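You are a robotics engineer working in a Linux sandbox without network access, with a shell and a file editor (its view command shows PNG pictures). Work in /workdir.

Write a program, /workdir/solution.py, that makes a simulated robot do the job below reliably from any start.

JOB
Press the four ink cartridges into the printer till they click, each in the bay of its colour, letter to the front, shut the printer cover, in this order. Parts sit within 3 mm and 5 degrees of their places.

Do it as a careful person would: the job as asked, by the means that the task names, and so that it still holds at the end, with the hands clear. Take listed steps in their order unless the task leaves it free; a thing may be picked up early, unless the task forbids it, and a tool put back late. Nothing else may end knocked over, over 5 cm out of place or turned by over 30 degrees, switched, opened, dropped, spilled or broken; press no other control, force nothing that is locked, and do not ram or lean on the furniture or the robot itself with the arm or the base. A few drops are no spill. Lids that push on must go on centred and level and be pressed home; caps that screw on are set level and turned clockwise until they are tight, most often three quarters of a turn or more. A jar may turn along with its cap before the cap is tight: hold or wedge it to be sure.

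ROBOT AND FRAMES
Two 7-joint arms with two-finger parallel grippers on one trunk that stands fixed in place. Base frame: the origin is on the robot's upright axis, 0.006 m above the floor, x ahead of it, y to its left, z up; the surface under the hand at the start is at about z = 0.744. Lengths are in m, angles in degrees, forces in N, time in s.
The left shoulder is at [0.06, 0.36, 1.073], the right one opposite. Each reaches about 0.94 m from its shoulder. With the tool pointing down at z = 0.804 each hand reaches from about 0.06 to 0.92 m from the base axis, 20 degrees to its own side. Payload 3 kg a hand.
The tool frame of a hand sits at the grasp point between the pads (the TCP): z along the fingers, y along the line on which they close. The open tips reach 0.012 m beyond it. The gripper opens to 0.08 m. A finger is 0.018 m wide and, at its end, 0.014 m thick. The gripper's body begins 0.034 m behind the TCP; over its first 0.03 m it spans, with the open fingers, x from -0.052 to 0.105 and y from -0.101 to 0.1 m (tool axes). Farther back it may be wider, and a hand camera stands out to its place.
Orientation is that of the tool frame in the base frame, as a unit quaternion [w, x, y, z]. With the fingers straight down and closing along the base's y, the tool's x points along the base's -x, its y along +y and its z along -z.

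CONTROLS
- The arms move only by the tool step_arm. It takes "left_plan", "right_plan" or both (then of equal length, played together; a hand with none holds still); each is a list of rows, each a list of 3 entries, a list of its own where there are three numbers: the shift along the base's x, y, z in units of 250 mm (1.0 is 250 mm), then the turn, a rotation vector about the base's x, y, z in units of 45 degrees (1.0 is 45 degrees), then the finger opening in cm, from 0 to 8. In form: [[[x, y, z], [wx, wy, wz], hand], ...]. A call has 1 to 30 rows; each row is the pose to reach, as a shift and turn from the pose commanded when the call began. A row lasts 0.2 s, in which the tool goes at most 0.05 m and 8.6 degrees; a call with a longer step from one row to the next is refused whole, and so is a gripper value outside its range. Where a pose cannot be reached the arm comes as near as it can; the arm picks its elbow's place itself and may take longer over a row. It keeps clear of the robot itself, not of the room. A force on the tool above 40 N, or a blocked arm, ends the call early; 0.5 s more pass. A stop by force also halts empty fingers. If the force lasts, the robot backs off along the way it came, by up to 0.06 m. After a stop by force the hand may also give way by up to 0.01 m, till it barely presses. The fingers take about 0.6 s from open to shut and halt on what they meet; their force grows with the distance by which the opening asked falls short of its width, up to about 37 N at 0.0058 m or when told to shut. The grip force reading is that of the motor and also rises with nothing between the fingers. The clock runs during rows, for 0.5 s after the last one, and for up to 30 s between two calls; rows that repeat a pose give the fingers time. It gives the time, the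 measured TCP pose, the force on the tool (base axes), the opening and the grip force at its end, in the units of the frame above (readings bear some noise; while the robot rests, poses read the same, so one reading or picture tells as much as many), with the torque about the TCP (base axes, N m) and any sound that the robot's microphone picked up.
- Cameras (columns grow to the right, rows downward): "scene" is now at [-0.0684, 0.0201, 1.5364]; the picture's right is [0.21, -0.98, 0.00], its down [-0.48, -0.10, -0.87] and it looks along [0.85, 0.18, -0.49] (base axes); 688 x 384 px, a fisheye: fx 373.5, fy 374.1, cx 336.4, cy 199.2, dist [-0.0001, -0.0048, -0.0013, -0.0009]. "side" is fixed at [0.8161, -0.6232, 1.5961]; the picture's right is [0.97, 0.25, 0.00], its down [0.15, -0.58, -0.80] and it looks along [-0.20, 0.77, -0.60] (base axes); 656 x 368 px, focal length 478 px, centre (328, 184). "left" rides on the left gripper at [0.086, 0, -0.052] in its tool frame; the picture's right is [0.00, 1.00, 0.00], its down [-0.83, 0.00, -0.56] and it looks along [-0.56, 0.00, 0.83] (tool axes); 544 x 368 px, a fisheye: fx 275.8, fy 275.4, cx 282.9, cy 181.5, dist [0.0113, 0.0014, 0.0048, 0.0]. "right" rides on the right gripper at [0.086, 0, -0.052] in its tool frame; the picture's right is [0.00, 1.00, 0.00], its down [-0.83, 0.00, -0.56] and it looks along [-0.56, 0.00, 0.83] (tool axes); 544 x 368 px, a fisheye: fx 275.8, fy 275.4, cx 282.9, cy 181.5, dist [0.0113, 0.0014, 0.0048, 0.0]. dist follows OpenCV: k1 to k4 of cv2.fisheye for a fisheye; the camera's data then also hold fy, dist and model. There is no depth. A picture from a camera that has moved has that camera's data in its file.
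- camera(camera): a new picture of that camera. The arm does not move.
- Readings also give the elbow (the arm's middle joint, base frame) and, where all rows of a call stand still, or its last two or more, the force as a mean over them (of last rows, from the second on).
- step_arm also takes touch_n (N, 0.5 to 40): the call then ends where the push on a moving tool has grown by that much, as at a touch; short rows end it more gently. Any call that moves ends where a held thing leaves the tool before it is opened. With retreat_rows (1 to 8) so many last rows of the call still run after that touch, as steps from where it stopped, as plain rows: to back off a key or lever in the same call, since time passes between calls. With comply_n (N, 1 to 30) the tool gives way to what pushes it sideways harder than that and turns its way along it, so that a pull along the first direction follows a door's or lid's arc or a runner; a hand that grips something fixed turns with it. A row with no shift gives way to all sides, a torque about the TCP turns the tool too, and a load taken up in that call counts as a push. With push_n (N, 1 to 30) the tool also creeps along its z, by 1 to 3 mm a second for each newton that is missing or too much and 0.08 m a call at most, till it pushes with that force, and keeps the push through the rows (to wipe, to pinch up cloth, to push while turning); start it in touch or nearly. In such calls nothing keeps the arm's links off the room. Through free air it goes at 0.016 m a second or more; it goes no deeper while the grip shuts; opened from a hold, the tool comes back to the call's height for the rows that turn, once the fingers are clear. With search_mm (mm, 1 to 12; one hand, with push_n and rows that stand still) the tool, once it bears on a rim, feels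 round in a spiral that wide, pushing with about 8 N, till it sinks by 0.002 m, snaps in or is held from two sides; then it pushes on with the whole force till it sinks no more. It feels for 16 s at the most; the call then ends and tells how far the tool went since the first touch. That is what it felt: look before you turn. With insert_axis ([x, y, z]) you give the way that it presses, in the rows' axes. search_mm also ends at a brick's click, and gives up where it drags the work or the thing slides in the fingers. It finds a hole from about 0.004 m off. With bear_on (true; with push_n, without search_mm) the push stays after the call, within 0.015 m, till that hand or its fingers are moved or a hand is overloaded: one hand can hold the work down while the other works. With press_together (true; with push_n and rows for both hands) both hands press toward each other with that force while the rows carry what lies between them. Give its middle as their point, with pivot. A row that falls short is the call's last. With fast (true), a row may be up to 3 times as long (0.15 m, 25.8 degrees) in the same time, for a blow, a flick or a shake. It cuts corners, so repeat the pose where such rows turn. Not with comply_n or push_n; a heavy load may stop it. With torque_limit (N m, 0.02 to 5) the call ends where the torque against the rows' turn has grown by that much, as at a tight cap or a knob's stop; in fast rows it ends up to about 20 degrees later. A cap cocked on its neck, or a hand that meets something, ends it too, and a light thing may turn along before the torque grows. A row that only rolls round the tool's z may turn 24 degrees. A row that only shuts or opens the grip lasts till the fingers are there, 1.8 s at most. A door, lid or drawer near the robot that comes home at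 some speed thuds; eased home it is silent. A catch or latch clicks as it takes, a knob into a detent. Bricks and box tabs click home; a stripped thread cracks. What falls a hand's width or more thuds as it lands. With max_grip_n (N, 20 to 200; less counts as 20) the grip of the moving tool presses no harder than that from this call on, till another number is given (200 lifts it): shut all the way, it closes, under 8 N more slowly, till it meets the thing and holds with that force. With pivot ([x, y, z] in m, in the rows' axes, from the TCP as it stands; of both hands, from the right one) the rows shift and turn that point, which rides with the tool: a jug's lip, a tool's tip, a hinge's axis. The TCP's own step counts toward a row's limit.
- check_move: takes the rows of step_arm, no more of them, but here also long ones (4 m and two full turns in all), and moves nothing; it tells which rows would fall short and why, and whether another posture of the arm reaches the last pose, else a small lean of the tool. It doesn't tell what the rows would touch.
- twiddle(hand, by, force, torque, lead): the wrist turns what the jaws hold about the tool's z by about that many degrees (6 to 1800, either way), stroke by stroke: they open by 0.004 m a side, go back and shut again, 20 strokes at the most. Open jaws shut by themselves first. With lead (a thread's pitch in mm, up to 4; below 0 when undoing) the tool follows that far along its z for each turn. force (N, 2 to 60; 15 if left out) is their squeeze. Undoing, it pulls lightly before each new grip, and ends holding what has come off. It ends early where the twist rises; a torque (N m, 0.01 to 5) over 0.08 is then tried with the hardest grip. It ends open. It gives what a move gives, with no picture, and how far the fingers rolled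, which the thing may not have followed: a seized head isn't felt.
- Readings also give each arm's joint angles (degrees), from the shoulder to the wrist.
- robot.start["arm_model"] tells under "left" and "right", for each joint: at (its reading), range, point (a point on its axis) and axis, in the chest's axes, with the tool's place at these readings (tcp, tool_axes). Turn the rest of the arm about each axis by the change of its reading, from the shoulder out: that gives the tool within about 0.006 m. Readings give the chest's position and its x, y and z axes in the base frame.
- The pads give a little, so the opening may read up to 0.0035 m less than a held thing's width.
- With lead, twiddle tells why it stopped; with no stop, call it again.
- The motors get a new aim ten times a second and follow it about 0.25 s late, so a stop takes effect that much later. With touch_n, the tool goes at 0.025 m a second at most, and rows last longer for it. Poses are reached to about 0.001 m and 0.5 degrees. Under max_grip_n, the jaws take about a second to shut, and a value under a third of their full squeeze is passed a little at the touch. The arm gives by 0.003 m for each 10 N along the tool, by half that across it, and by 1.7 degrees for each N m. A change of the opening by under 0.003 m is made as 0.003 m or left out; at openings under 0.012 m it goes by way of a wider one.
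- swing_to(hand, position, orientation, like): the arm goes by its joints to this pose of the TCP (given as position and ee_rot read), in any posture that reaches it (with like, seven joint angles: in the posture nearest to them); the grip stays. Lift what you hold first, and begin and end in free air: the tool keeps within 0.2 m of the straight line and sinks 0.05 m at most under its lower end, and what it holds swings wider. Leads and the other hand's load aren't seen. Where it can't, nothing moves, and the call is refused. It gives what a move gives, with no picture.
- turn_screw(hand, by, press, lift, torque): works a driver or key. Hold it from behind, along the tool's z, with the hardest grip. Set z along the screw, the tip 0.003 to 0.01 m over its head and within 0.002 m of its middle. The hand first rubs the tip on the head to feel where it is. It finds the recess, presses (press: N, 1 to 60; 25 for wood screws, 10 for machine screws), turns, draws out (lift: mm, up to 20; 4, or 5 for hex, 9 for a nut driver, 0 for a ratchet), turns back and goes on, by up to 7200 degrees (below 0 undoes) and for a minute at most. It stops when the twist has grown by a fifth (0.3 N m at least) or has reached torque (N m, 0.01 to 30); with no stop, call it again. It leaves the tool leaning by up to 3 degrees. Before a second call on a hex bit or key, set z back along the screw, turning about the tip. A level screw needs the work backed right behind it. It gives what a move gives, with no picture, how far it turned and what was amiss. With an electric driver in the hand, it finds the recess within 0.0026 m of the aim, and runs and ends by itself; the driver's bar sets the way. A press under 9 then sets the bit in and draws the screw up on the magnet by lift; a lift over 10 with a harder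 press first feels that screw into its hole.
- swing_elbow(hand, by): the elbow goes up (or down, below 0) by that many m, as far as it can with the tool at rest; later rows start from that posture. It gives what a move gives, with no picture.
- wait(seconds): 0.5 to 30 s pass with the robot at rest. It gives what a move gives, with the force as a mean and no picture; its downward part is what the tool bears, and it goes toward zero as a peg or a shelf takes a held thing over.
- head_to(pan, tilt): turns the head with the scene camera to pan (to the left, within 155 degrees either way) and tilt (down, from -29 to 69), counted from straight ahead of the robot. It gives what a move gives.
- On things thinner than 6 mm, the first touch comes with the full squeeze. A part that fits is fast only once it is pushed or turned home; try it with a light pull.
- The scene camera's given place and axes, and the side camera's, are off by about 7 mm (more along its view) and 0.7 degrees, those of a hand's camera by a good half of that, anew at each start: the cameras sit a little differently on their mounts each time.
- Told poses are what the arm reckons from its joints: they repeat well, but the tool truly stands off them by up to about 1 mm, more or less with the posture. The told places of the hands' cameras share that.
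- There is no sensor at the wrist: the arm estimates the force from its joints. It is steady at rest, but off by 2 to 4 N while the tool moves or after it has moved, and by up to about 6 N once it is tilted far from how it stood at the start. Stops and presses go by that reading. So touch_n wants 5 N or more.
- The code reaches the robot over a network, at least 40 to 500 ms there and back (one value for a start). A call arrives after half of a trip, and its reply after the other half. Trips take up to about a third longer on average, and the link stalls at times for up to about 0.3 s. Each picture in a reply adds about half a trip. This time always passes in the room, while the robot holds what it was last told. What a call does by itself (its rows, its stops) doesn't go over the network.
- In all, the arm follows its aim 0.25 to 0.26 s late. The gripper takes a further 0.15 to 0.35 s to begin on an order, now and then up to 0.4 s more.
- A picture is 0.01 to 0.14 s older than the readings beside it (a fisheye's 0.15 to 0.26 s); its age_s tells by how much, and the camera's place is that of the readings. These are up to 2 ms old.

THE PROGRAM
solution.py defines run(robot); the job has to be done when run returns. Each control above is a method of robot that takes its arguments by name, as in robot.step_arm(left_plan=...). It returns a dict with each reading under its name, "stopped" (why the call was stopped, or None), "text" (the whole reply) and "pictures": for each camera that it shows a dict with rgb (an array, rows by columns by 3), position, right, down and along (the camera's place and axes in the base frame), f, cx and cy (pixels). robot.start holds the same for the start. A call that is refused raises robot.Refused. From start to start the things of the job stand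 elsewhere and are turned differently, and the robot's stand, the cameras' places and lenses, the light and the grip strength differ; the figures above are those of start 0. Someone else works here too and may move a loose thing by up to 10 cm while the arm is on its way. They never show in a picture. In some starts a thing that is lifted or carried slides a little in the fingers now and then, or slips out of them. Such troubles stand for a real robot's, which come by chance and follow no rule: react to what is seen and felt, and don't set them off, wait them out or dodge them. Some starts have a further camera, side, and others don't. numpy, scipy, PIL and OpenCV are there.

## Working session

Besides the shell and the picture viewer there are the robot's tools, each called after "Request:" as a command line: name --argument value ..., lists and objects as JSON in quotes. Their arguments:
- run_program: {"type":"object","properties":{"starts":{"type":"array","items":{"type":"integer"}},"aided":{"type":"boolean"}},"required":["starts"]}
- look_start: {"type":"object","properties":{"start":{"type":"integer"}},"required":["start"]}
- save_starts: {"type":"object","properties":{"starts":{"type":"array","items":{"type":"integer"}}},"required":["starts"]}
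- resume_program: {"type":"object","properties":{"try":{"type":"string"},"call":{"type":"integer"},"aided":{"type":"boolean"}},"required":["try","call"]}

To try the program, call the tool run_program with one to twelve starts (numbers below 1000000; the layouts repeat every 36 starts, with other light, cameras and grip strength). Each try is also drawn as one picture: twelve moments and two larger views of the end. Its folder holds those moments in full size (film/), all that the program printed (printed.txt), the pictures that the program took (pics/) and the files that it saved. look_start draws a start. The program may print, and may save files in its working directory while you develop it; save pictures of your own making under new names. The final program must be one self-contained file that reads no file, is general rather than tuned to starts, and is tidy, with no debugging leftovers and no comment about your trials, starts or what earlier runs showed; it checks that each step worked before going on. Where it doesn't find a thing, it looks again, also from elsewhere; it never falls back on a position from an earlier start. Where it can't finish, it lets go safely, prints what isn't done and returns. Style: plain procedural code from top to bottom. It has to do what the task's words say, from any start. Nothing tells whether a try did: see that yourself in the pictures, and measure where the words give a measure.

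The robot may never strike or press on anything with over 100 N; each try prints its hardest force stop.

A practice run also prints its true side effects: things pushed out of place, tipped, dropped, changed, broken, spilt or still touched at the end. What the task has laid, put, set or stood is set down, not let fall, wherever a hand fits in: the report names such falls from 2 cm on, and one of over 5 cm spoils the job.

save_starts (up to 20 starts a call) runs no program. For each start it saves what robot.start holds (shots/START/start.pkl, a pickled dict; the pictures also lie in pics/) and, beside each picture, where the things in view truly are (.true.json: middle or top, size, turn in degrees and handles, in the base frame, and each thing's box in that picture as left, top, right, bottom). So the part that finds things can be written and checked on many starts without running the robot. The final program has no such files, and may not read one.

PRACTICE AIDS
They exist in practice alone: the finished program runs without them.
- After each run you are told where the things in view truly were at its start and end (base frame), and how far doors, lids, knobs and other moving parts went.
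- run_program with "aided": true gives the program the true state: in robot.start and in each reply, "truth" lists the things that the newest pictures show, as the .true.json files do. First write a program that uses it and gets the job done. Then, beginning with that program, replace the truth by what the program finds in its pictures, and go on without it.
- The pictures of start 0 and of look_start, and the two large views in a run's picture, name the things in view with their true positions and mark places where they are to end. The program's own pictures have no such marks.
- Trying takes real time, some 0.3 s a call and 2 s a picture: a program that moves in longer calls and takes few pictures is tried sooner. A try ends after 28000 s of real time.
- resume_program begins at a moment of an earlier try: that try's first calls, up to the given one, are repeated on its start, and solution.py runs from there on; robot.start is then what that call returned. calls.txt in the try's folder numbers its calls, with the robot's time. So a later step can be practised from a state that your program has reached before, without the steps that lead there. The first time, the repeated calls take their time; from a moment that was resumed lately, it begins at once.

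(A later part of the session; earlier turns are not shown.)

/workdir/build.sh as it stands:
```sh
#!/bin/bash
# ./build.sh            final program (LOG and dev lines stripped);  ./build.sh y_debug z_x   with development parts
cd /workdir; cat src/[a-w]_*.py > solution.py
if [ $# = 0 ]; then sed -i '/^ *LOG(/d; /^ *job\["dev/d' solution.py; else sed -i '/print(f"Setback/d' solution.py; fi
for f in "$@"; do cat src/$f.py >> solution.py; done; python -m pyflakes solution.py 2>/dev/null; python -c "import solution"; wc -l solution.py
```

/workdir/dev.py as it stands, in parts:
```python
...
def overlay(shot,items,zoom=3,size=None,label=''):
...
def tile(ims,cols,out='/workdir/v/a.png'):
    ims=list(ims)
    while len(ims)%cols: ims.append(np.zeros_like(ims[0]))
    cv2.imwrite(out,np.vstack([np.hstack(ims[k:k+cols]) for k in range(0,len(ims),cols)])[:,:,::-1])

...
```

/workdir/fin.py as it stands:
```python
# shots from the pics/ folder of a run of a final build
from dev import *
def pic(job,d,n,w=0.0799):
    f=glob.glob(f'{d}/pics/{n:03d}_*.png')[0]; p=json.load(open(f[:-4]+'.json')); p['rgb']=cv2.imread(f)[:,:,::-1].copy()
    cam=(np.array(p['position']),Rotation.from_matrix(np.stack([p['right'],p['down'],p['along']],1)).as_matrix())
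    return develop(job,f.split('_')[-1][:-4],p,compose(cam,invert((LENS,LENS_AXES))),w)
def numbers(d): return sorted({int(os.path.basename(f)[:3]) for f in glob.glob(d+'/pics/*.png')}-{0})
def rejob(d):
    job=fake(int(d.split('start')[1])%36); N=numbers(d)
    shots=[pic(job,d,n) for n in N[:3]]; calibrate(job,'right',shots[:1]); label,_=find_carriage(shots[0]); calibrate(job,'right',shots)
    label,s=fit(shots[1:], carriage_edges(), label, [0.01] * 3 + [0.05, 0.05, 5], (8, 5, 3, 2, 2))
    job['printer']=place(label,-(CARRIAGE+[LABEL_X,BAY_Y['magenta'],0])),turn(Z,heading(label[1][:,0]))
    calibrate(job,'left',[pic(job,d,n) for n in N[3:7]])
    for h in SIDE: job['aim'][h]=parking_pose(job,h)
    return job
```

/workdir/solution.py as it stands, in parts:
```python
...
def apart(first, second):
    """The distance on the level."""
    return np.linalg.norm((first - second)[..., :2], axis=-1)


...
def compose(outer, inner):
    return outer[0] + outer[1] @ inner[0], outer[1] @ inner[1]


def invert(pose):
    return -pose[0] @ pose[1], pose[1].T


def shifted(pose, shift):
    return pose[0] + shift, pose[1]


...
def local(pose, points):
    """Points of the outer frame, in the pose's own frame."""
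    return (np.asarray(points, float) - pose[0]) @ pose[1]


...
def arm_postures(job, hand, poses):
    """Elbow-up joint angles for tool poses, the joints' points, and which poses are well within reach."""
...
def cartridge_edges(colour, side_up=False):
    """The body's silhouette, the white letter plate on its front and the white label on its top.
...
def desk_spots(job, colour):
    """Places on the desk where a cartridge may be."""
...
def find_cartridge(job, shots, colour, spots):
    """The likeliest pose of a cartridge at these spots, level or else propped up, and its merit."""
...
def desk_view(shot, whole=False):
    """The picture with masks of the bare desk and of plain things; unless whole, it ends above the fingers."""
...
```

Request:
run_program --starts '[340791,379096,915841,837979,582714,833904,488888,519550,695223,897436,964088,262629]'

```text
start 340791: the program ran to its end; ended at 691 s after 333 calls; force stops 1, the hardest at 40 N; side effects: none; picture: runs/031_start340791/film.png
truly, at the start (base frame, m): ink cartridge middle [0.674, 0.084, 0.774], turned 85.0 degrees; ink cartridge middle [0.667, 0.012, 0.774], turned 85.0 degrees; ink cartridge middle [0.674, 0.048, 0.774], turned -95.0 degrees; ink cartridge middle [0.68, 0.119, 0.774], turned -95.0 degrees; printer cover middle [0.745, -0.259, 0.948], turned to 120.0 degrees (shut 0.0, open 125.0)
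truly, at the end (base frame, m): ink cartridge middle [0.635, -0.255, 0.841], turned -99.0 degrees; ink cartridge middle [0.632, -0.281, 0.841], turned -98.0 degrees; ink cartridge middle [0.628, -0.306, 0.842], turned -98.0 degrees; ink cartridge middle [0.624, -0.332, 0.841], turned -99.0 degrees; printer cover middle [0.631, -0.242, 0.878], turned to -0.0 degrees (shut 0.0, open 125.0); inkjet printer middle [0.678, -0.249, 0.808], turned -98.0 degrees
truly, parts that move: printer cover turns from 0 (shut) to 125 (open) degrees: 120 at the start, -0 to 120.7 on the way, -0 at the end; end desk cable flap turns from 0 (shut) to 95 (open) degrees: -0 at the start, -0 to -0 on the way, -0 at the end
Setback: the yellow cartridge slipped out of the fingers.
Setback: the yellow cartridge slipped out of the fingers.
Setback: the fingers did not get hold of the yellow cartridge.
Setback: the yellow cartridge slipped out of the fingers.
Setback: the yellow cartridge slipped out of the fingers.
Done.

start 379096: the program ran to its end; ended at 596 s after 248 calls; force stops 1, the hardest at 40 N; side effects: none; picture: runs/031_start379096/film.png
truly, at the start (base frame, m): ink cartridge middle [0.791, 0.019, 0.759], turned 164.0 degrees; ink cartridge middle [0.564, -0.011, 0.784], turned 60.0 degrees; ink cartridge middle [0.584, 0.019, 0.784], turned -120.0 degrees; ink cartridge middle [0.62, 0.081, 0.784], turned -120.0 degrees; printer cover middle [0.799, -0.276, 0.962], turned to 115.9 degrees (shut 0.0, open 125.0)
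truly, at the end (base frame, m): ink cartridge middle [0.695, -0.279, 0.851], turned -95.0 degrees; ink cartridge middle [0.693, -0.305, 0.851], turned -95.0 degrees; ink cartridge middle [0.691, -0.331, 0.851], turned -95.0 degrees; ink cartridge middle [0.689, -0.357, 0.851], turned -95.0 degrees; printer cover middle [0.69, -0.267, 0.889], turned to -0.0 degrees (shut 0.0, open 125.0); inkjet printer middle [0.737, -0.271, 0.819], turned -95.0 degrees
truly, parts that move: printer cover turns from 0 (shut) to 125 (open) degrees: 115.9 at the start, -0 to 116.7 on the way, -0 at the end; end desk cable flap turns from 0 (shut) to 95 (open) degrees: 15.3 at the start, 15.3 to 15.3 on the way, 15.3 at the end
Setback: the fingers did not get hold of the black cartridge.
Done.

start 915841: the program ran to its end; ended at 320 s after 160 calls; force stops 0; side effects: none; picture: runs/031_start915841/film.png
truly, at the start (base frame, m): ink cartridge middle [0.565, 0.132, 0.778], turned 80.0 degrees; ink cartridge middle [0.553, 0.061, 0.778], turned 80.0 degrees; ink cartridge middle [0.562, 0.096, 0.778], turned -100.0 degrees; ink cartridge middle [0.574, 0.167, 0.778], turned -100.0 degrees; printer cover middle [0.736, -0.222, 0.955], turned to 116.8 degrees (shut 0.0, open 125.0)
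truly, at the end (base frame, m): ink cartridge middle [0.631, -0.226, 0.845], turned -94.0 degrees; ink cartridge middle [0.629, -0.252, 0.845], turned -94.0 degrees; ink cartridge middle [0.627, -0.278, 0.845], turned -94.0 degrees; ink cartridge middle [0.625, -0.304, 0.845], turned -94.0 degrees; printer cover middle [0.625, -0.213, 0.883], turned to -0.0 degrees (shut 0.0, open 125.0)
truly, parts that move: printer cover turns from 0 (shut) to 125 (open) degrees: 116.8 at the start, -0 to 117.4 on the way, -0 at the end; end desk cable flap turns from 0 (shut) to 95 (open) degrees: -0 at the start, -0 to -0 on the way, -0 at the end
Done.

start 837979: the program ran to its end; ended at 461 s after 225 calls; force stops 0; side effects: none; picture: runs/031_start837979/film.png
truly, at the start (base frame, m): ink cartridge middle [0.675, 0.064, 0.787], turned 82.0 degrees; ink cartridge middle [0.665, -0.007, 0.787], turned 82.0 degrees; ink cartridge middle [0.673, 0.028, 0.787], turned -98.0 degrees; ink cartridge middle [0.772, 0.018, 0.762], turned 17.0 degrees; printer cover middle [0.81, -0.262, 0.966], turned to 112.8 degrees (shut 0.0, open 125.0)
truly, at the end (base frame, m): ink cartridge middle [0.71, -0.257, 0.854], turned -100.0 degrees; ink cartridge middle [0.706, -0.282, 0.854], turned -100.0 degrees; ink cartridge middle [0.701, -0.308, 0.854], turned -100.0 degrees; ink cartridge middle [0.697, -0.333, 0.855], turned -100.0 degrees; printer cover middle [0.706, -0.244, 0.891], turned to -0.0 degrees (shut 0.0, open 125.0); inkjet printer middle [0.753, -0.252, 0.822], turned -100.0 degrees
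truly, parts that move: printer cover turns from 0 (shut) to 125 (open) degrees: 112.8 at the start, -0 to 113.3 on the way, -0 at the end; end desk cable flap turns from 0 (shut) to 95 (open) degrees: -0 at the start, -0 to -0 on the way, -0 at the end
Done.

start 582714: the program ran to its end; ended at 900 s after 414 calls; force stops 0; side effects: none; picture: runs/031_start582714/film.png
truly, at the start (base frame, m): ink cartridge middle [0.544, 0.205, 0.759], turned 130.0 degrees; ink cartridge middle [0.698, 0.056, 0.784], turned 88.0 degrees; ink cartridge middle [0.703, 0.092, 0.784], turned -92.0 degrees; ink cartridge middle [0.705, 0.164, 0.784], turned -92.0 degrees; printer cover middle [0.841, -0.157, 0.964], turned to 110.9 degrees (shut 0.0, open 125.0)
truly, at the end (base frame, m): ink cartridge middle [0.746, -0.182, 0.852], turned -83.0 degrees; ink cartridge middle [0.749, -0.207, 0.851], turned -83.0 degrees; ink cartridge middle [0.752, -0.233, 0.851], turned -83.0 degrees; ink cartridge middle [0.756, -0.259, 0.852], turned -82.0 degrees; printer cover middle [0.738, -0.171, 0.889], turned to -0.0 degrees (shut 0.0, open 125.0); blue plug middle [0.635, 0.338, 0.758], turned -173.0 degrees; yellow plug middle [0.558, 0.343, 0.758], turned -173.0 degrees
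truly, parts that move: printer cover turns from 0 (shut) to 125 (open) degrees: 110.9 at the start, -0 to 111.4 on the way, -0 at the end; end desk cable flap turns from 0 (shut) to 95 (open) degrees: -0 at the start, -0 to -0 on the way, -0 at the end
Setback: the magenta cartridge slipped out of the fingers.
Setback: the magenta cartridge slipped out of the fingers.
Setback: the cyan cartridge slipped out of the fingers.
Setback: the black cartridge slipped out of the fingers.
Setback: the black cartridge slipped out of the fingers.
Done.

start 833904: the program ran to its end; ended at 350 s after 187 calls; force stops 0; side effects: none; picture: runs/031_start833904/film.png
truly, at the start (base frame, m): ink cartridge middle [0.61, 0.169, 0.777], turned 110.0 degrees; ink cartridge middle [0.635, 0.102, 0.777], turned 110.0 degrees; ink cartridge middle [0.625, 0.137, 0.777], turned -70.0 degrees; ink cartridge middle [0.6, 0.204, 0.777], turned -70.0 degrees; printer cover middle [0.853, -0.111, 0.956], turned to 112.1 degrees (shut 0.0, open 125.0)
truly, at the end (base frame, m): ink cartridge middle [0.755, -0.131, 0.844], turned -86.0 degrees; ink cartridge middle [0.757, -0.157, 0.844], turned -85.0 degrees; ink cartridge middle [0.759, -0.183, 0.844], turned -85.0 degrees; ink cartridge middle [0.761, -0.209, 0.844], turned -86.0 degrees; printer cover middle [0.748, -0.119, 0.881], turned to -0.0 degrees (shut 0.0, open 125.0); yellow plug middle [0.595, 0.403, 0.75], turned -176.0 degrees; blue plug middle [0.672, 0.394, 0.75], turned -176.0 degrees; green plug middle [0.638, 0.32, 0.749], turned -176.0 degrees
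truly, parts that move: printer cover turns from 0 (shut) to 125 (open) degrees: 112.1 at the start, -0 to 112.6 on the way, -0 at the end; end desk cable flap turns from 0 (shut) to 95 (open) degrees: -0 at the start, -0 to -0 on the way, -0 at the end
Done.

start 488888: the program ran to its end; ended at 456 s after 210 calls; force stops 0; side effects: none; picture: runs/031_start488888/film.png
truly, at the start (base frame, m): ink cartridge middle [0.775, 0.127, 0.793], turned 88.0 degrees; ink cartridge middle [0.772, 0.055, 0.793], turned 88.0 degrees; ink cartridge middle [0.776, 0.091, 0.793], turned -92.0 degrees; ink cartridge middle [0.779, 0.163, 0.793], turned -92.0 degrees; printer cover middle [0.84, -0.19, 0.97], turned to 115.4 degrees (shut 0.0, open 125.0)
truly, at the end (base frame, m): ink cartridge middle [0.736, -0.187, 0.86], turned -99.0 degrees; ink cartridge middle [0.732, -0.212, 0.86], turned -99.0 degrees; ink cartridge middle [0.728, -0.238, 0.86], turned -99.0 degrees; ink cartridge middle [0.725, -0.264, 0.86], turned -99.0 degrees; printer cover middle [0.732, -0.174, 0.897], turned to -0.0 degrees (shut 0.0, open 125.0)
truly, parts that move: printer cover turns from 0 (shut) to 125 (open) degrees: 115.4 at the start, -0 to 116.1 on the way, -0 at the end; end desk cable flap turns from 0 (shut) to 95 (open) degrees: 18.5 at the start, 18.5 to 18.5 on the way, 18.5 at the end
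Done.

start 519550: the program ran to its end; ended at 374 s after 202 calls; force stops 0; side effects: none; picture: runs/031_start519550/film.png
truly, at the start (base frame, m): ink cartridge middle [0.666, 0.041, 0.775], turned 130.0 degrees; ink cartridge middle [0.713, -0.015, 0.775], turned 130.0 degrees; ink cartridge middle [0.692, 0.015, 0.775], turned -50.0 degrees; ink cartridge middle [0.601, 0.113, 0.75], turned 124.0 degrees; printer cover middle [0.885, -0.232, 0.95], turned to 120.0 degrees (shut 0.0, open 125.0)
truly, at the end (base frame, m): ink cartridge middle [0.781, -0.267, 0.843], turned -78.0 degrees; ink cartridge middle [0.787, -0.292, 0.843], turned -78.0 degrees; ink cartridge middle [0.792, -0.318, 0.843], turned -78.0 degrees; ink cartridge middle [0.797, -0.343, 0.843], turned -78.0 degrees; printer cover middle [0.772, -0.257, 0.88], turned to -0.0 degrees (shut 0.0, open 125.0)
truly, parts that move: printer cover turns from 0 (shut) to 125 (open) degrees: 120 at the start, -0 to 120.6 on the way, -0 at the end; end desk cable flap turns from 0 (shut) to 95 (open) degrees: -0 at the start, -0 to -0 on the way, -0 at the end
Done.

start 695223: the program ran to its end; ended at 329 s after 176 calls; force stops 0; side effects: none; picture: runs/031_start695223/film.png
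truly, at the start (base frame, m): ink cartridge middle [0.775, 0.106, 0.778], turned -85.0 degrees; ink cartridge middle [0.585, -0.026, 0.783], turned 73.0 degrees; ink cartridge middle [0.599, 0.007, 0.783], turned -107.0 degrees; ink cartridge middle [0.62, 0.076, 0.783], turned -107.0 degrees; printer cover middle [0.785, -0.267, 0.965], turned to 105.7 degrees (shut 0.0, open 125.0)
truly, at the end (base frame, m): ink cartridge middle [0.694, -0.26, 0.85], turned -102.0 degrees; ink cartridge middle [0.689, -0.285, 0.85], turned -102.0 degrees; ink cartridge middle [0.683, -0.311, 0.85], turned -103.0 degrees; ink cartridge middle [0.678, -0.336, 0.85], turned -102.0 degrees; printer cover middle [0.69, -0.247, 0.887], turned to -0.0 degrees (shut 0.0, open 125.0); inkjet printer middle [0.737, -0.257, 0.817], turned -102.0 degrees
truly, parts that move: printer cover turns from 0 (shut) to 125 (open) degrees: 105.7 at the start, -0 to 106 on the way, -0 at the end; end desk cable flap turns from 0 (shut) to 95 (open) degrees: -0 at the start, -0 to -0 on the way, -0 at the end
Done.

start 897436: the program ran to its end; ended at 508 s after 245 calls; force stops 1, the hardest at 40 N; side effects: none; picture: runs/031_start897436/film.png
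truly, at the start (base frame, m): ink cartridge middle [0.614, 0.038, 0.787], turned 63.0 degrees; ink cartridge middle [0.581, -0.026, 0.787], turned 63.0 degrees; ink cartridge middle [0.6, 0.004, 0.787], turned -117.0 degrees; ink cartridge middle [0.633, 0.068, 0.787], turned -117.0 degrees; printer cover middle [0.789, -0.301, 0.965], turned to 114.6 degrees (shut 0.0, open 125.0)
truly, at the end (base frame, m): ink cartridge middle [0.687, -0.293, 0.855], turned -102.0 degrees; ink cartridge middle [0.682, -0.318, 0.855], turned -101.0 degrees; ink cartridge middle [0.677, -0.344, 0.855], turned -102.0 degrees; ink cartridge middle [0.671, -0.369, 0.855], turned -102.0 degrees; printer cover middle [0.683, -0.28, 0.892], turned to -0.0 degrees (shut 0.0, open 125.0); inkjet printer middle [0.73, -0.289, 0.822], turned -102.0 degrees
truly, parts that move: printer cover turns from 0 (shut) to 125 (open) degrees: 114.6 at the start, -0 to 115.2 on the way, -0 at the end; end desk cable flap turns from 0 (shut) to 95 (open) degrees: 7.7 at the start, 7.7 to 7.7 on the way, 7.7 at the end
Setback: the magenta cartridge slipped out of the fingers.
Setback: the fingers did not get hold of the magenta cartridge.
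Done.

start 964088: the program ran to its end; ended at 411 s after 213 calls; force stops 0; side effects: none; picture: runs/031_start964088/film.png
truly, at the start (base frame, m): ink cartridge middle [0.775, 0.127, 0.793], turned 88.0 degrees; ink cartridge middle [0.772, 0.055, 0.793], turned 88.0 degrees; ink cartridge middle [0.776, 0.091, 0.793], turned -92.0 degrees; ink cartridge middle [0.779, 0.163, 0.793], turned -92.0 degrees; printer cover middle [0.84, -0.19, 0.97], turned to 115.4 degrees (shut 0.0, open 125.0)
truly, at the end (base frame, m): ink cartridge middle [0.736, -0.187, 0.86], turned -99.0 degrees; ink cartridge middle [0.732, -0.212, 0.86], turned -99.0 degrees; ink cartridge middle [0.728, -0.238, 0.86], turned -99.0 degrees; ink cartridge middle [0.724, -0.264, 0.86], turned -99.0 degrees; printer cover middle [0.732, -0.174, 0.897], turned to -0.0 degrees (shut 0.0, open 125.0)
truly, parts that move: printer cover turns from 0 (shut) to 125 (open) degrees: 115.4 at the start, -0 to 115.9 on the way, -0 at the end; end desk cable flap turns from 0 (shut) to 95 (open) degrees: 18.5 at the start, 18.5 to 18.5 on the way, 18.5 at the end
Done.

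start 262629: the program ran to its end; ended at 416 s after 219 calls; force stops 0; side effects: none; picture: runs/031_start262629/film.png
truly, at the start (base frame, m): ink cartridge middle [0.55, 0.064, 0.767], turned -99.0 degrees; ink cartridge middle [0.647, -0.02, 0.792], turned 96.0 degrees; ink cartridge middle [0.646, 0.016, 0.792], turned -84.0 degrees; ink cartridge middle [0.638, 0.088, 0.792], turned -84.0 degrees; printer cover middle [0.811, -0.222, 0.974], turned to 106.6 degrees (shut 0.0, open 125.0)
truly, at the end (base frame, m): ink cartridge middle [0.722, -0.249, 0.859], turned -80.0 degrees; ink cartridge middle [0.727, -0.274, 0.859], turned -81.0 degrees; ink cartridge middle [0.731, -0.3, 0.859], turned -80.0 degrees; ink cartridge middle [0.735, -0.326, 0.86], turned -80.0 degrees; printer cover middle [0.714, -0.238, 0.896], turned to -0.0 degrees (shut 0.0, open 125.0)
truly, parts that move: printer cover turns from 0 (shut) to 125 (open) degrees: 106.6 at the start, -0 to 106.9 on the way, -0 at the end; end desk cable flap turns from 0 (shut) to 95 (open) degrees: 16.3 at the start, 16.3 to 16.3 on the way, 16.3 at the end
Setback: the magenta cartridge slipped out of the fingers.
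Done.
```

```bash
cd /workdir; for s in 340791 379096 897436; do echo == $s; grep -v '^[0-9]* [0-9.]* s [a-z_]*$' runs/031_start$s/calls.txt | cut -c1-200; done; grep -l "did not get hold" runs/02[1-9]*/log.txt runs/02[89]*/printed.txt runs/01[89]*/log.txt; grep -h -B4 "did not get hold" runs/02[13467]*/log.txt runs/01[89]*/log.txt | cut -c1-190
```

```text
== 340791
== 379096
== 897436
runs/022_start1/log.txt
runs/023_start12345/log.txt
runs/026_start3621/log.txt
runs/026_start3622/log.txt
runs/027_start7218/log.txt
465 #37   POSTURE left [ 25.  22.  11. 133. -83.   9.  93.]
466 #38 hover yellow [3.4 3.3 0. ] [0.  0.  1.6] 0.65
473 #38   POSTURE left [  27.   32.    9.  126. -101.   10.  112.]
476 #38 shut -0.0 0.0 27.2 [-1.4, 1.0, 2.8]
478 #38 TROUBLE the fingers did not get hold of the yellow cartridge
--
216 #20 hover magenta [ 6.4 -2.7  0. ] [  0.    0.  178.9] 0.85
216 #20 grip magenta left 0 False [  15.7  238.9 -111. ] up [0. 0. 1.] closing [0.7 0.7 0. ] tool up [ 0.7  0.  -0.7]
240 #21 hover magenta [ 0.6 -0.5  0. ] [-0.   0.  -1.1] 0.55
248 #21 shut -0.1 0.016 31.1 [-2.5, 0.7, -0.9]
249 #21 TROUBLE the fingers did not get hold of the magenta cartridge
--
346 #33 hover magenta [-1.5 -1.3  0. ] [-0.5 -0.4  2. ] 0.23
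346 #33 found magenta ([-177, 242, -117], [1.0, 0.0, -0.0], 0.2)
356 #33   ! stopped in row 12 (left hand): the force on the tool changed by as much as was asked; the commanded pose now lies on the row's line, as far along as the tool got None
365 #33 shut -0.0 0.0143 41.6 [5.1, 1.8, 24.6]
370 #33 TROUBLE the fingers did not get hold of the magenta cartridge
--
651 #73 hover black [-1.5 -0.7  0. ] [-0.  -0.  -0.1] 0.6
656 #73   ! stopped in row 11 (right hand): the force on the tool changed by as much as was asked; the commanded pose now lies on the row's line, as far along as the tool got None
659 #73   ! stopped in row 4 (right hand): the force on the tool changed by as much as was asked; the commanded pose now lies on the row's line, as far along as the tool got None
660 #73 shut 13.8 0.0731 0.1 [1.1, 1.1, 0.9]
660 #73 TROUBLE the fingers did not get hold of the black cartridge
```

View /workdir/runs/031_start379096/film.png

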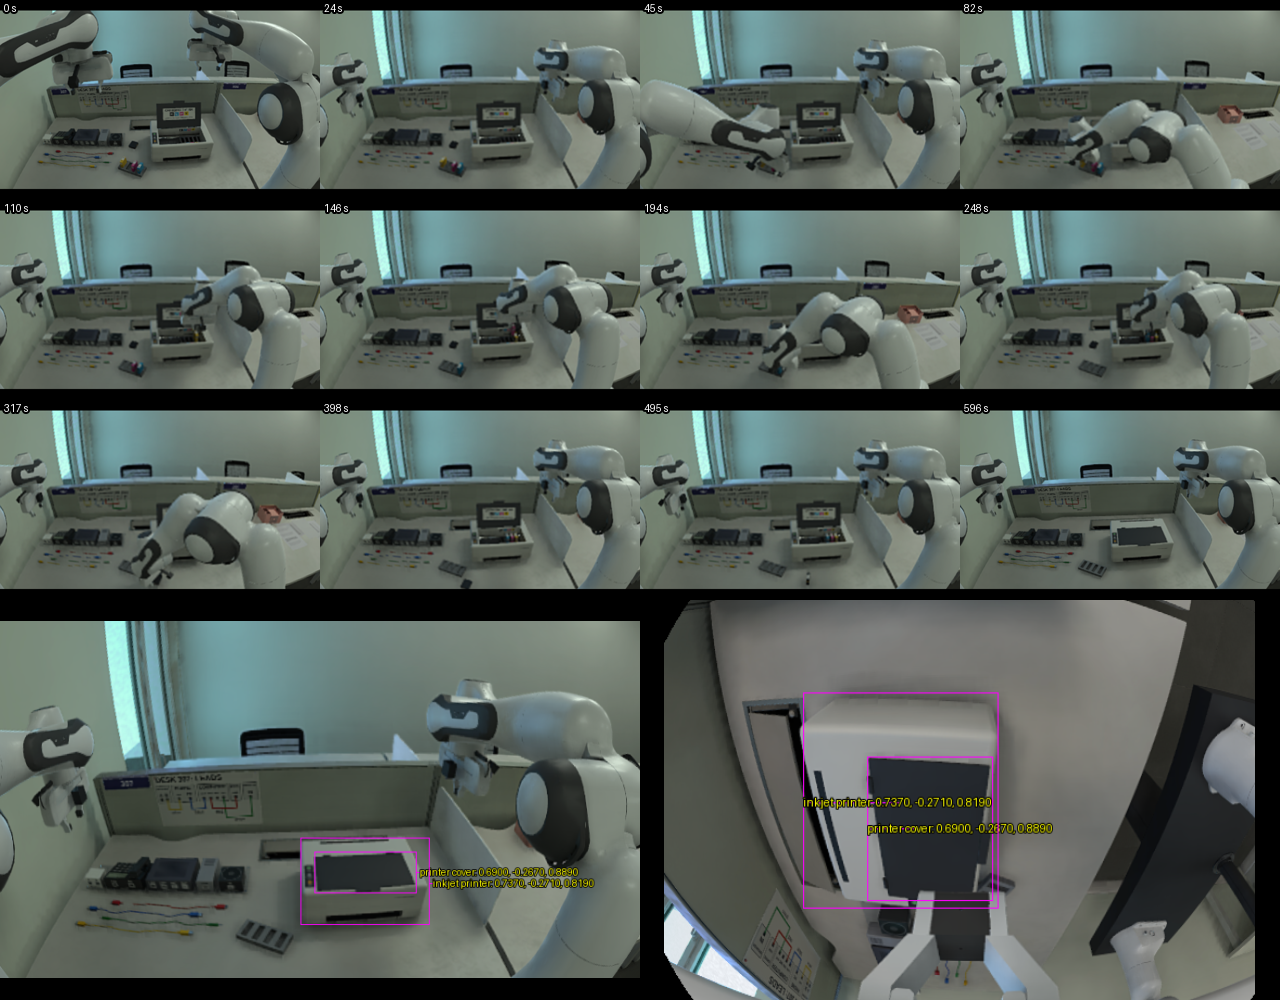

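```bash
cd /workdir && ./build.sh y_debug
```

```text
1405 solution.py
```

Request:
run_program --starts '[379096,897436,340791]'

```text
start 379096: the program ran to its end; ended at 469 s after 200 calls; force stops 0; side effects: none; picture: runs/032_start379096/film.png
truly, at the start (base frame, m): ink cartridge middle [0.791, 0.019, 0.759], turned 164.0 degrees; ink cartridge middle [0.564, -0.011, 0.784], turned 60.0 degrees; ink cartridge middle [0.584, 0.019, 0.784], turned -120.0 degrees; ink cartridge middle [0.62, 0.081, 0.784], turned -120.0 degrees; printer cover middle [0.799, -0.276, 0.962], turned to 115.9 degrees (shut 0.0, open 125.0)
truly, at the end (base frame, m): ink cartridge middle [0.695, -0.279, 0.851], turned -95.0 degrees; ink cartridge middle [0.693, -0.305, 0.851], turned -95.0 degrees; ink cartridge middle [0.691, -0.331, 0.851], turned -95.0 degrees; ink cartridge middle [0.689, -0.357, 0.851], turned -94.0 degrees; printer cover middle [0.69, -0.267, 0.889], turned to -0.0 degrees (shut 0.0, open 125.0); inkjet printer middle [0.737, -0.271, 0.819], turned -95.0 degrees
truly, parts that move: printer cover turns from 0 (shut) to 125 (open) degrees: 115.9 at the start, -0 to 116.6 on the way, -0 at the end; end desk cable flap turns from 0 (shut) to 95 (open) degrees: 15.3 at the start, 15.3 to 15.3 on the way, 15.3 at the end
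Done.

start 897436: the program ran to its end; ended at 372 s after 194 calls; force stops 0; side effects: none; picture: runs/032_start897436/film.png
truly, at the start (base frame, m): ink cartridge middle [0.614, 0.038, 0.787], turned 63.0 degrees; ink cartridge middle [0.581, -0.026, 0.787], turned 63.0 degrees; ink cartridge middle [0.6, 0.004, 0.787], turned -117.0 degrees; ink cartridge middle [0.633, 0.068, 0.787], turned -117.0 degrees; printer cover middle [0.789, -0.301, 0.965], turned to 114.6 degrees (shut 0.0, open 125.0)
truly, at the end (base frame, m): ink cartridge middle [0.687, -0.293, 0.854], turned -102.0 degrees; ink cartridge middle [0.682, -0.318, 0.855], turned -102.0 degrees; ink cartridge middle [0.677, -0.344, 0.855], turned -102.0 degrees; ink cartridge middle [0.671, -0.369, 0.854], turned -102.0 degrees; printer cover middle [0.683, -0.28, 0.892], turned to -0.0 degrees (shut 0.0, open 125.0); inkjet printer middle [0.73, -0.289, 0.822], turned -102.0 degrees
truly, parts that move: printer cover turns from 0 (shut) to 125 (open) degrees: 114.6 at the start, -0 to 115.2 on the way, -0 at the end; end desk cable flap turns from 0 (shut) to 95 (open) degrees: 7.7 at the start, 7.7 to 7.7 on the way, 7.7 at the end
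Done.

start 340791: the program ran to its end; ended at 556 s after 269 calls; force stops 0; side effects: none; picture: runs/032_start340791/film.png
truly, at the start (base frame, m): ink cartridge middle [0.674, 0.084, 0.774], turned 85.0 degrees; ink cartridge middle [0.667, 0.012, 0.774], turned 85.0 degrees; ink cartridge middle [0.674, 0.048, 0.774], turned -95.0 degrees; ink cartridge middle [0.68, 0.119, 0.774], turned -95.0 degrees; printer cover middle [0.745, -0.259, 0.948], turned to 120.0 degrees (shut 0.0, open 125.0)
truly, at the end (base frame, m): ink cartridge middle [0.635, -0.255, 0.841], turned -99.0 degrees; ink cartridge middle [0.632, -0.281, 0.841], turned -99.0 degrees; ink cartridge middle [0.628, -0.306, 0.841], turned -98.0 degrees; ink cartridge middle [0.624, -0.332, 0.841], turned -99.0 degrees; printer cover middle [0.631, -0.242, 0.878], turned to -0.0 degrees (shut 0.0, open 125.0); inkjet printer middle [0.678, -0.249, 0.808], turned -98.0 degrees
truly, parts that move: printer cover turns from 0 (shut) to 125 (open) degrees: 120 at the start, -0 to 120.6 on the way, -0 at the end; end desk cable flap turns from 0 (shut) to 95 (open) degrees: -0 at the start, -0 to -0 on the way, -0 at the end
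Done.
```

```bash
cd /workdir && cp keep/final_031.py solution.py; cat > t61.py <<'E'
from fin import *
for s in sys.argv[1:]:
    d='runs/031_start'+s; job=rejob(d); N=numbers(d); calls=[l.split() for l in open(d+'/calls.txt')]; cams=[c for c in calls if c[3]=='camera']
    print('==',s); rows=[]
    for n,c,c2 in zip(N,cams,cams[1:]+[calls[-1]]):
        sh=pic(job,d,n); p=local(job['printer'],sh['tool'][0])*1000+[0,0,139]; A=job['printer'][1].T@sh['tool'][1]
        rows.append((n,c,c2,sh['hand'][0],p,A))
    for k,(n,c,c2,h,p,A) in enumerate(rows[:-1]):
        if p[2]<135 and rows[k+1][4][2]>190: print(n,'call',c[0],h,p.round(),'z',A[:,2],'y',A[:,1],[float(x[1]) for x in calls[int(c[0])-1:int(c2[0])]])
E
python t61.py 379096 897436 340791
```

```text
== 379096
39 call 29 r [-178.  342.  116.] z [-0. -0. -1.] y [ 0.42  0.91 -0.  ] [72.4, 74.0, 76.2, 79.8, 81.7, 84.0, 90.0, 91.7, 92.3]
74 call 56 r [-208.  277.  117.] z [-0.  0. -1.] y [0.43 0.9  0.  ] [128.6, 130.1, 132.7, 136.2, 138.3, 140.5, 145.9, 147.5, 148.1]
127 call 100 r [-300.  159.  112.] z [-0. -0. -1.] y [-0.94 -0.35  0.  ] [224.2, 225.8, 228.2, 231.6, 233.6, 235.9, 241.2, 242.8, 243.4]
182 call 148 l [-314.  166.   75.] z [ 0.38 -0.16 -0.91] y [0.4  0.92 0.  ] [344.5, 346.1, 348.1, 351.5, 353.1, 354.9, 356.5, 358.9, 362.4, 364.1, 364.6]
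252 call 211 r [-301.   99.  112.] z [-0.01  0.   -1.  ] y [-0.18 -0.98 -0.  ] [503.4, 505.0, 507.1, 510.7, 512.5, 514.8, 521.6, 523.4, 523.9]
== 897436
36 call 29 r [-203.  330.  117.] z [ 0.  0. -1.] y [0.27 0.96 0.01] [79.2, 80.2, 82.1, 85.2, 86.8, 88.7, 94.4, 95.7, 95.9]
69 call 56 r [-211.  297.  116.] z [-0.11 -0.01 -0.99] y [-0.27 -0.96  0.04] [127.2, 133.4, 135.5, 138.5, 140.2, 142.1, 148.4, 149.7, 149.9]
102 call 83 r [-223.  260.  113.] z [-0.01 -0.01 -1.  ] y [ 0.25  0.97 -0.01] [178.9, 179.9, 181.6, 184.7, 186.3, 188.2, 189.9, 191.2, 192.9, 197.6, 201.3, 202.6, 202.7]
150 call 125 r [-300.   19.  112.] z [-0.  0. -1.] y [-0.97 -0.24  0.  ] [271.6, 272.6, 274.5, 277.6, 279.3, 281.2, 285.8, 287.1, 287.3]
199 call 169 l [-313.   65.   76.] z [ 0.38 -0.14 -0.91] y [0.34 0.94 0.  ] [356.0, 357.1, 358.7, 361.8, 363.7, 365.6, 367.4, 371.4, 372.6, 372.8]
241 call 207 r [-320.  160.  112.] z [ 0. -0. -1.] y [-0.61  0.79 -0.  ] [433.4, 434.4, 436.2, 439.3, 441.0, 442.9, 447.2, 448.5, 448.6]
== 340791
36 call 29 r [-85. 363. 116.] z [ 0.1   0.01 -0.99] y [-0.08  1.    0.  ] [79.6, 80.7, 82.6, 85.7, 87.6, 89.5, 93.7, 95.0, 96.4, 100.7, 102.4, 103.7, 107.2, 108.5, 108.7]
72 call 58 r [-82. 327. 117.] z [-0.    0.01 -1.  ] y [ 0.05 -1.   -0.01] [144.6, 145.6, 147.5, 150.6, 152.1, 154.0, 160.7, 161.7, 162.9, 163.2]
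106 call 87 r [-81. 293. 114.] z [-0. -0. -1.] y [-0.05  1.   -0.  ] [193.6, 194.7, 196.6, 199.7, 201.3, 203.3, 208.8, 210.0, 210.2]
155 call 130 r [-281.  240.  110.] z [-0.  0. -1.] y [-1.   -0.06  0.  ] [278.9, 279.9, 281.6, 284.7, 286.4, 288.3, 292.5, 293.8, 294.0]
185 call 157 l [-217.  106.   74.] z [ 0.2  -0.01 -0.98] y [0.05 1.   0.  ] [327.8, 328.8, 330.3, 333.4, 335.6, 337.6, 344.6, 346.9, 348.2, 349.9, 357.2, 359.0, 360.2, 361.4, 361.6]
215 call 184 l [-285.  250.   83.] z [ 0.33  0.25 -0.91] y [ 0.88 -0.44  0.2 ] [391.1, 392.2, 393.8, 397.0, 398.3, 399.6, 401.4, 403.1, 408.1, 409.3, 409.5]
240 call 207 r [-244.  231.   74.] z [-0. -0. -1.] y [ 0.48  0.88 -0.  ] [438.6, 439.6, 441.1, 444.1, 446.4, 448.2, 454.8, 456.0, 457.7, 461.9, 465.5, 466.8, 467.0]
269 call 234 r [-293.  176.   75.] z [-0.  0. -1.] y [-0.77 -0.63 -0.  ] [494.8, 495.8, 497.5, 500.6, 502.6, 504.2, 505.5, 507.4, 511.9, 515.6, 516.9, 517.1]
331 call 292 r [-281.  300.  112.] z [-0. -0. -1.] y [ 0.41 -0.91  0.  ] [609.1, 610.2, 611.9, 615.0, 616.7, 618.6, 625.5, 626.9, 628.2, 628.4]
```

```bash
cd /workdir; md5sum solution.py keep/final_031.py; cat > t62.py <<'E'
from fin import *
ims=[]
for s,n in (('379096',182),('897436',199),('340791',215)):
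    d='runs/031_start'+s; job=rejob(d); N=numbers(d); k=N.index(n); c={'379096':'black','897436':'magenta','340791':'yellow'}[s]
    sh=pic(job,d,n); spots=desk_spots(job,c); spots=spots[apart(spots,sh['tool'][0])<0.06]
    p,m=find_cartridge(job,[desk_view(sh,True)],c,spots); T=shifted(sh['tool'],-0.06*Z); held=compose(invert(T),p)
    print(s,round(m,2),'pose',1000*local(job['printer'],p[0]),p[1][2],'held',1000*held[0],held[1][1],'joints',arm_postures(job,'left',[sh['tool'],T])[0].round())
    after=[desk_view(pic(job,d,j)) for j in N[k+1:k+5]]; q,m=find_cartridge(job,after,c,desk_spots(job,c)); print('   after',round(m,2),1000*local(job['printer'],q[0]),q[1][2])
    ims+=[cv2.resize(overlay(sh,[(p,cartridge_edges(c,True))],2,None,s),(544,368),interpolation=cv2.INTER_AREA),cv2.resize(overlay(pic(job,d,N[k+3]),[(q,cartridge_edges(c,True))],2,None,'after'),(544,368),interpolation=cv2.INTER_AREA)]
tile(ims[::2]+ims[1::2],3)
E
python t62.py
```

```text
b151d1f658dbe19f36ac72deae7daf3f  solution.py
b151d1f658dbe19f36ac72deae7daf3f  keep/final_031.py
379096 0.65 pose [-300.06  161.75 -131.28] [-0. -1.  0.] held [-9.78  1.51 12.81] [ 1.   -0.    0.04] joints [[ 66.  30. -19. 130. -11.  -0.  35.]
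 [ 66.  39. -17. 127.  -1.  -6.  28.]]
   after 0.73 [-315.48  212.9  -131.33] [-0. -1.  0.]
897436 0.66 pose [-301.62   60.09 -131.41] [-0.  1.  0.] held [-7.97 -0.7  12.7 ] [-1.    0.    0.02] joints [[ 64.  36. -13. 116. -14.   7.  37.]
 [ 66.  44. -14. 113.  -9.   2.  34.]]
   after 0.78 [-213.46   83.63 -131.38] [0. 1. 0.]
340791 0.75 pose [-270.24  246.28 -131.31] [-0. -1.  0.] held [-3.21 11.07 17.88] [-0.98 -0.2  -0.02] joints [[ 51.  21. -10. 134. -51.  25. -35.]
 [ 61.  31. -20. 132. -50.  17. -31.]]
   after 0.58 [-245.2   232.31 -131.31] [-0. -1. -0.]
```

View /workdir/v/a.png

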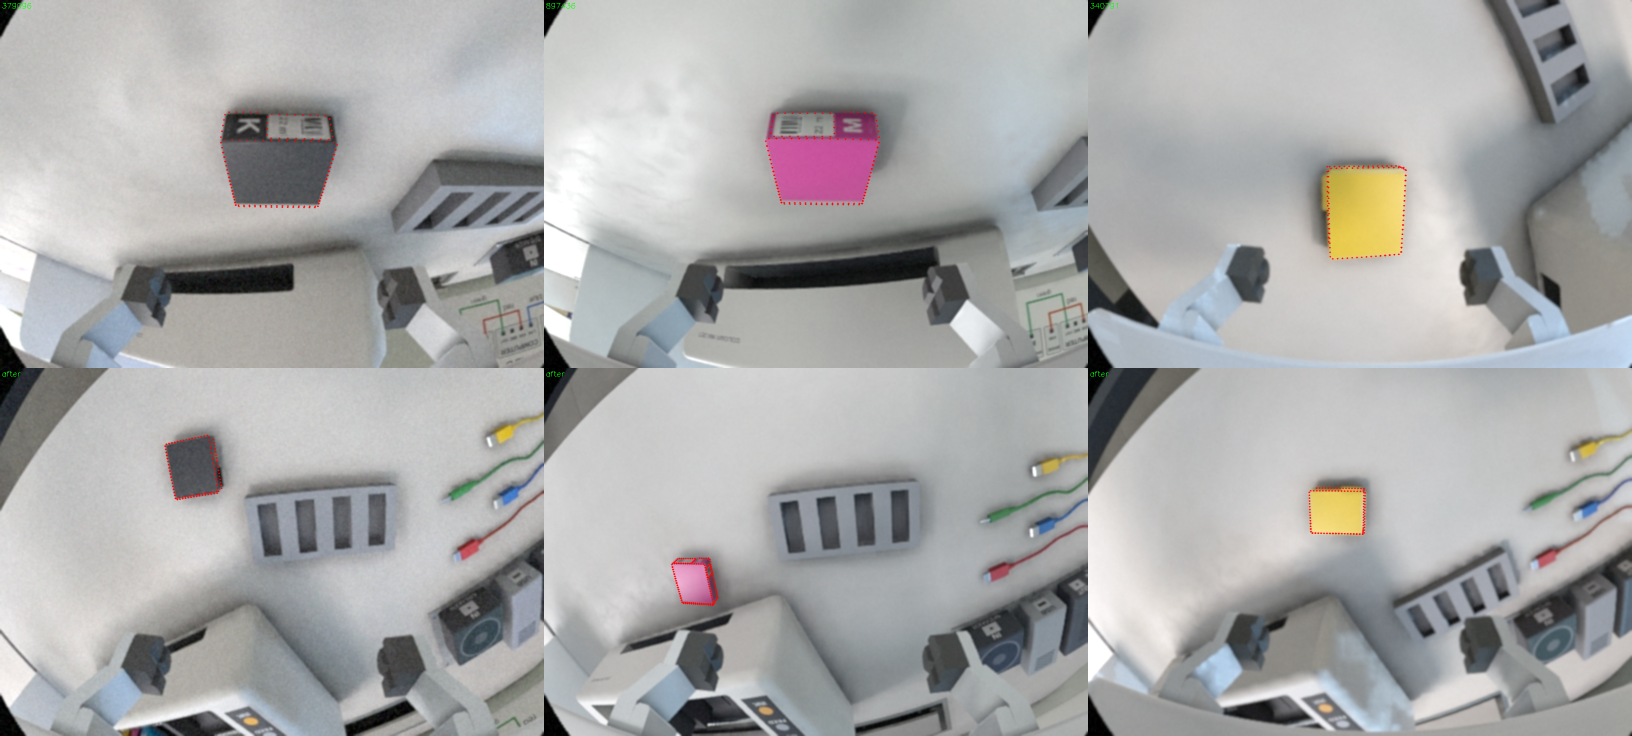

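```bash
cd /workdir && for s in 379096 897436 340791 915841; do echo "== $s  (waits not followed by a picture = after a stop, swing or search)"; awk '{n[NR]=$1; t[NR]=$2; k[NR]=$4} END {for(i=2;i<NR;i++) if(k[i]=="wait" && k[i+1]!="camera" && k[i-1]!="swing_to") printf "%s@%s ", n[i-1], t[i-1]; print "of", NR}' runs/031_start$s/calls.txt; done; cat > solution.py <<'E'
def run(robot):
    print({k: v for k, v in robot.start.items() if k in ("stopped", "heard", "clock") or k.endswith(("_position", "_force", "_width"))})
E
```

```text
== 379096  (waits not followed by a picture = after a stop, swing or search)
92@205.0 151@351.5 153@354.9 181@425.4 201@477.9 203@481.5 233@550.8 of 248
== 897436  (waits not followed by a picture = after a stop, swing or search)
70@158.5 89@189.9 117@255.9 241@501.3 of 245
== 340791  (waits not followed by a picture = after a stop, swing or search)
35@93.7 73@172.2 122@260.4 164@346.9 188@398.3 213@454.8 239@504.2 267@562.5 284@594.7 286@597.7 of 333
== 915841  (waits not followed by a picture = after a stop, swing or search)
of 160
```

Request:
resume_program --try "031_start379096" --call 152

```text
start 379096: the program ran to its end; ended at 353 s after 0 calls; force stops 0; side effects: ink black is still touched; picture: runs/033_start379096/film.png
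truly, at the start (base frame, m): ink cartridge middle [0.791, 0.019, 0.759], turned 164.0 degrees; ink cartridge middle [0.564, -0.011, 0.784], turned 60.0 degrees; ink cartridge middle [0.584, 0.019, 0.784], turned -120.0 degrees; ink cartridge middle [0.62, 0.081, 0.784], turned -120.0 degrees; printer cover middle [0.799, -0.276, 0.962], turned to 115.9 degrees (shut 0.0, open 125.0)
truly, at the end (base frame, m): ink cartridge middle [0.471, -0.034, 0.759], turned -57.0 degrees; ink cartridge middle [0.693, -0.305, 0.851], turned -95.0 degrees; ink cartridge middle [0.691, -0.331, 0.851], turned -95.0 degrees; ink cartridge middle [0.689, -0.357, 0.851], turned -95.0 degrees; printer cover middle [0.8, -0.276, 0.961], turned to 116.5 degrees (shut 0.0, open 125.0); cartridge holder middle [0.592, 0.035, 0.76], turned -120.0 degrees; green plug middle [0.652, 0.185, 0.756], turned 175.0 degrees; inkjet printer middle [0.737, -0.271, 0.819], turned -95.0 degrees; red plug middle [0.729, 0.171, 0.756], turned 175.0 degrees; yellow plug middle [0.623, 0.273, 0.757], turned 175.0 degrees; blue plug middle [0.697, 0.252, 0.757], turned 175.0 degrees
truly, parts that move: printer cover turns from 0 (shut) to 125 (open) degrees: 115.9 at the start, 115.9 to 116.5 on the way, 116.5 at the end; end desk cable flap turns from 0 (shut) to 95 (open) degrees: 15.3 at the start, 15.3 to 15.3 on the way, 15.3 at the end
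{'stopped': None, 'clock': 353.1, 'left_position': [0.4687, -0.0813, 0.7819], 'left_force': [-0.3, -1.2, 0.2], 'left_grip_width': 0.0601, 'left_grip_force': 0.1, 'right_position': [0.6303, -0.4903, 1.1631], 'right_force': [-0.7, -0.5, -0.7], 'right_grip_width': 0.0801, 'right_grip_force': 0.0}
```

Request:
resume_program --try "031_start340791" --call 188

```text
start 340791: the program ran to its end; ended at 398 s after 0 calls; force stops 1, the hardest at 40 N; side effects: none; picture: runs/034_start340791/film.png
truly, at the start (base frame, m): ink cartridge middle [0.674, 0.084, 0.774], turned 85.0 degrees; ink cartridge middle [0.667, 0.012, 0.774], turned 85.0 degrees; ink cartridge middle [0.674, 0.048, 0.774], turned -95.0 degrees; ink cartridge middle [0.68, 0.119, 0.774], turned -95.0 degrees; printer cover middle [0.745, -0.259, 0.948], turned to 120.0 degrees (shut 0.0, open 125.0)
truly, at the end (base frame, m): ink cartridge middle [0.636, -0.255, 0.841], turned -99.0 degrees; ink cartridge middle [0.632, -0.281, 0.841], turned -98.0 degrees; ink cartridge middle [0.628, -0.306, 0.842], turned -98.0 degrees; ink cartridge middle [0.499, 0.013, 0.749], turned 163.0 degrees; printer cover middle [0.745, -0.259, 0.948], turned to 120.5 degrees (shut 0.0, open 125.0); cartridge holder middle [0.674, 0.066, 0.75], turned -95.0 degrees; green plug middle [0.623, 0.211, 0.746], turned 172.0 degrees; red plug middle [0.698, 0.192, 0.746], turned 172.0 degrees; yellow plug middle [0.599, 0.301, 0.747], turned 172.0 degrees; blue plug middle [0.672, 0.275, 0.747], turned 172.0 degrees; inkjet printer middle [0.678, -0.249, 0.808], turned -98.0 degrees
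truly, parts that move: printer cover turns from 0 (shut) to 125 (open) degrees: 120 at the start, 120 to 120.5 on the way, 120.5 at the end; end desk cable flap turns from 0 (shut) to 95 (open) degrees: -0 at the start, -0 to -0 on the way, -0 at the end
{'stopped': 'stopped in row 1 (left hand): the force on the tool passed its limit at 40 N (the readings are from after the stop); the commanded pose is now the measured one', 'clock': 398.3, 'left_position': [0.4714, 0.0291, 0.7688], 'left_force': [-0.8, 0.8, 0.8], 'left_grip_width': 0.0204, 'left_grip_force': 0.2, 'right_position': [0.6303, -0.49, 1.1624], 'right_force': [-1.4, -0.3, 0.5], 'right_grip_width': 0.0, 'right_grip_force': 30.5}
```

```bash
cd /workdir && cp solution.py v/readings.py && cp keep/final_031.py solution.py && md5sum solution.py
```

```text
b151d1f658dbe19f36ac72deae7daf3f  solution.py
```

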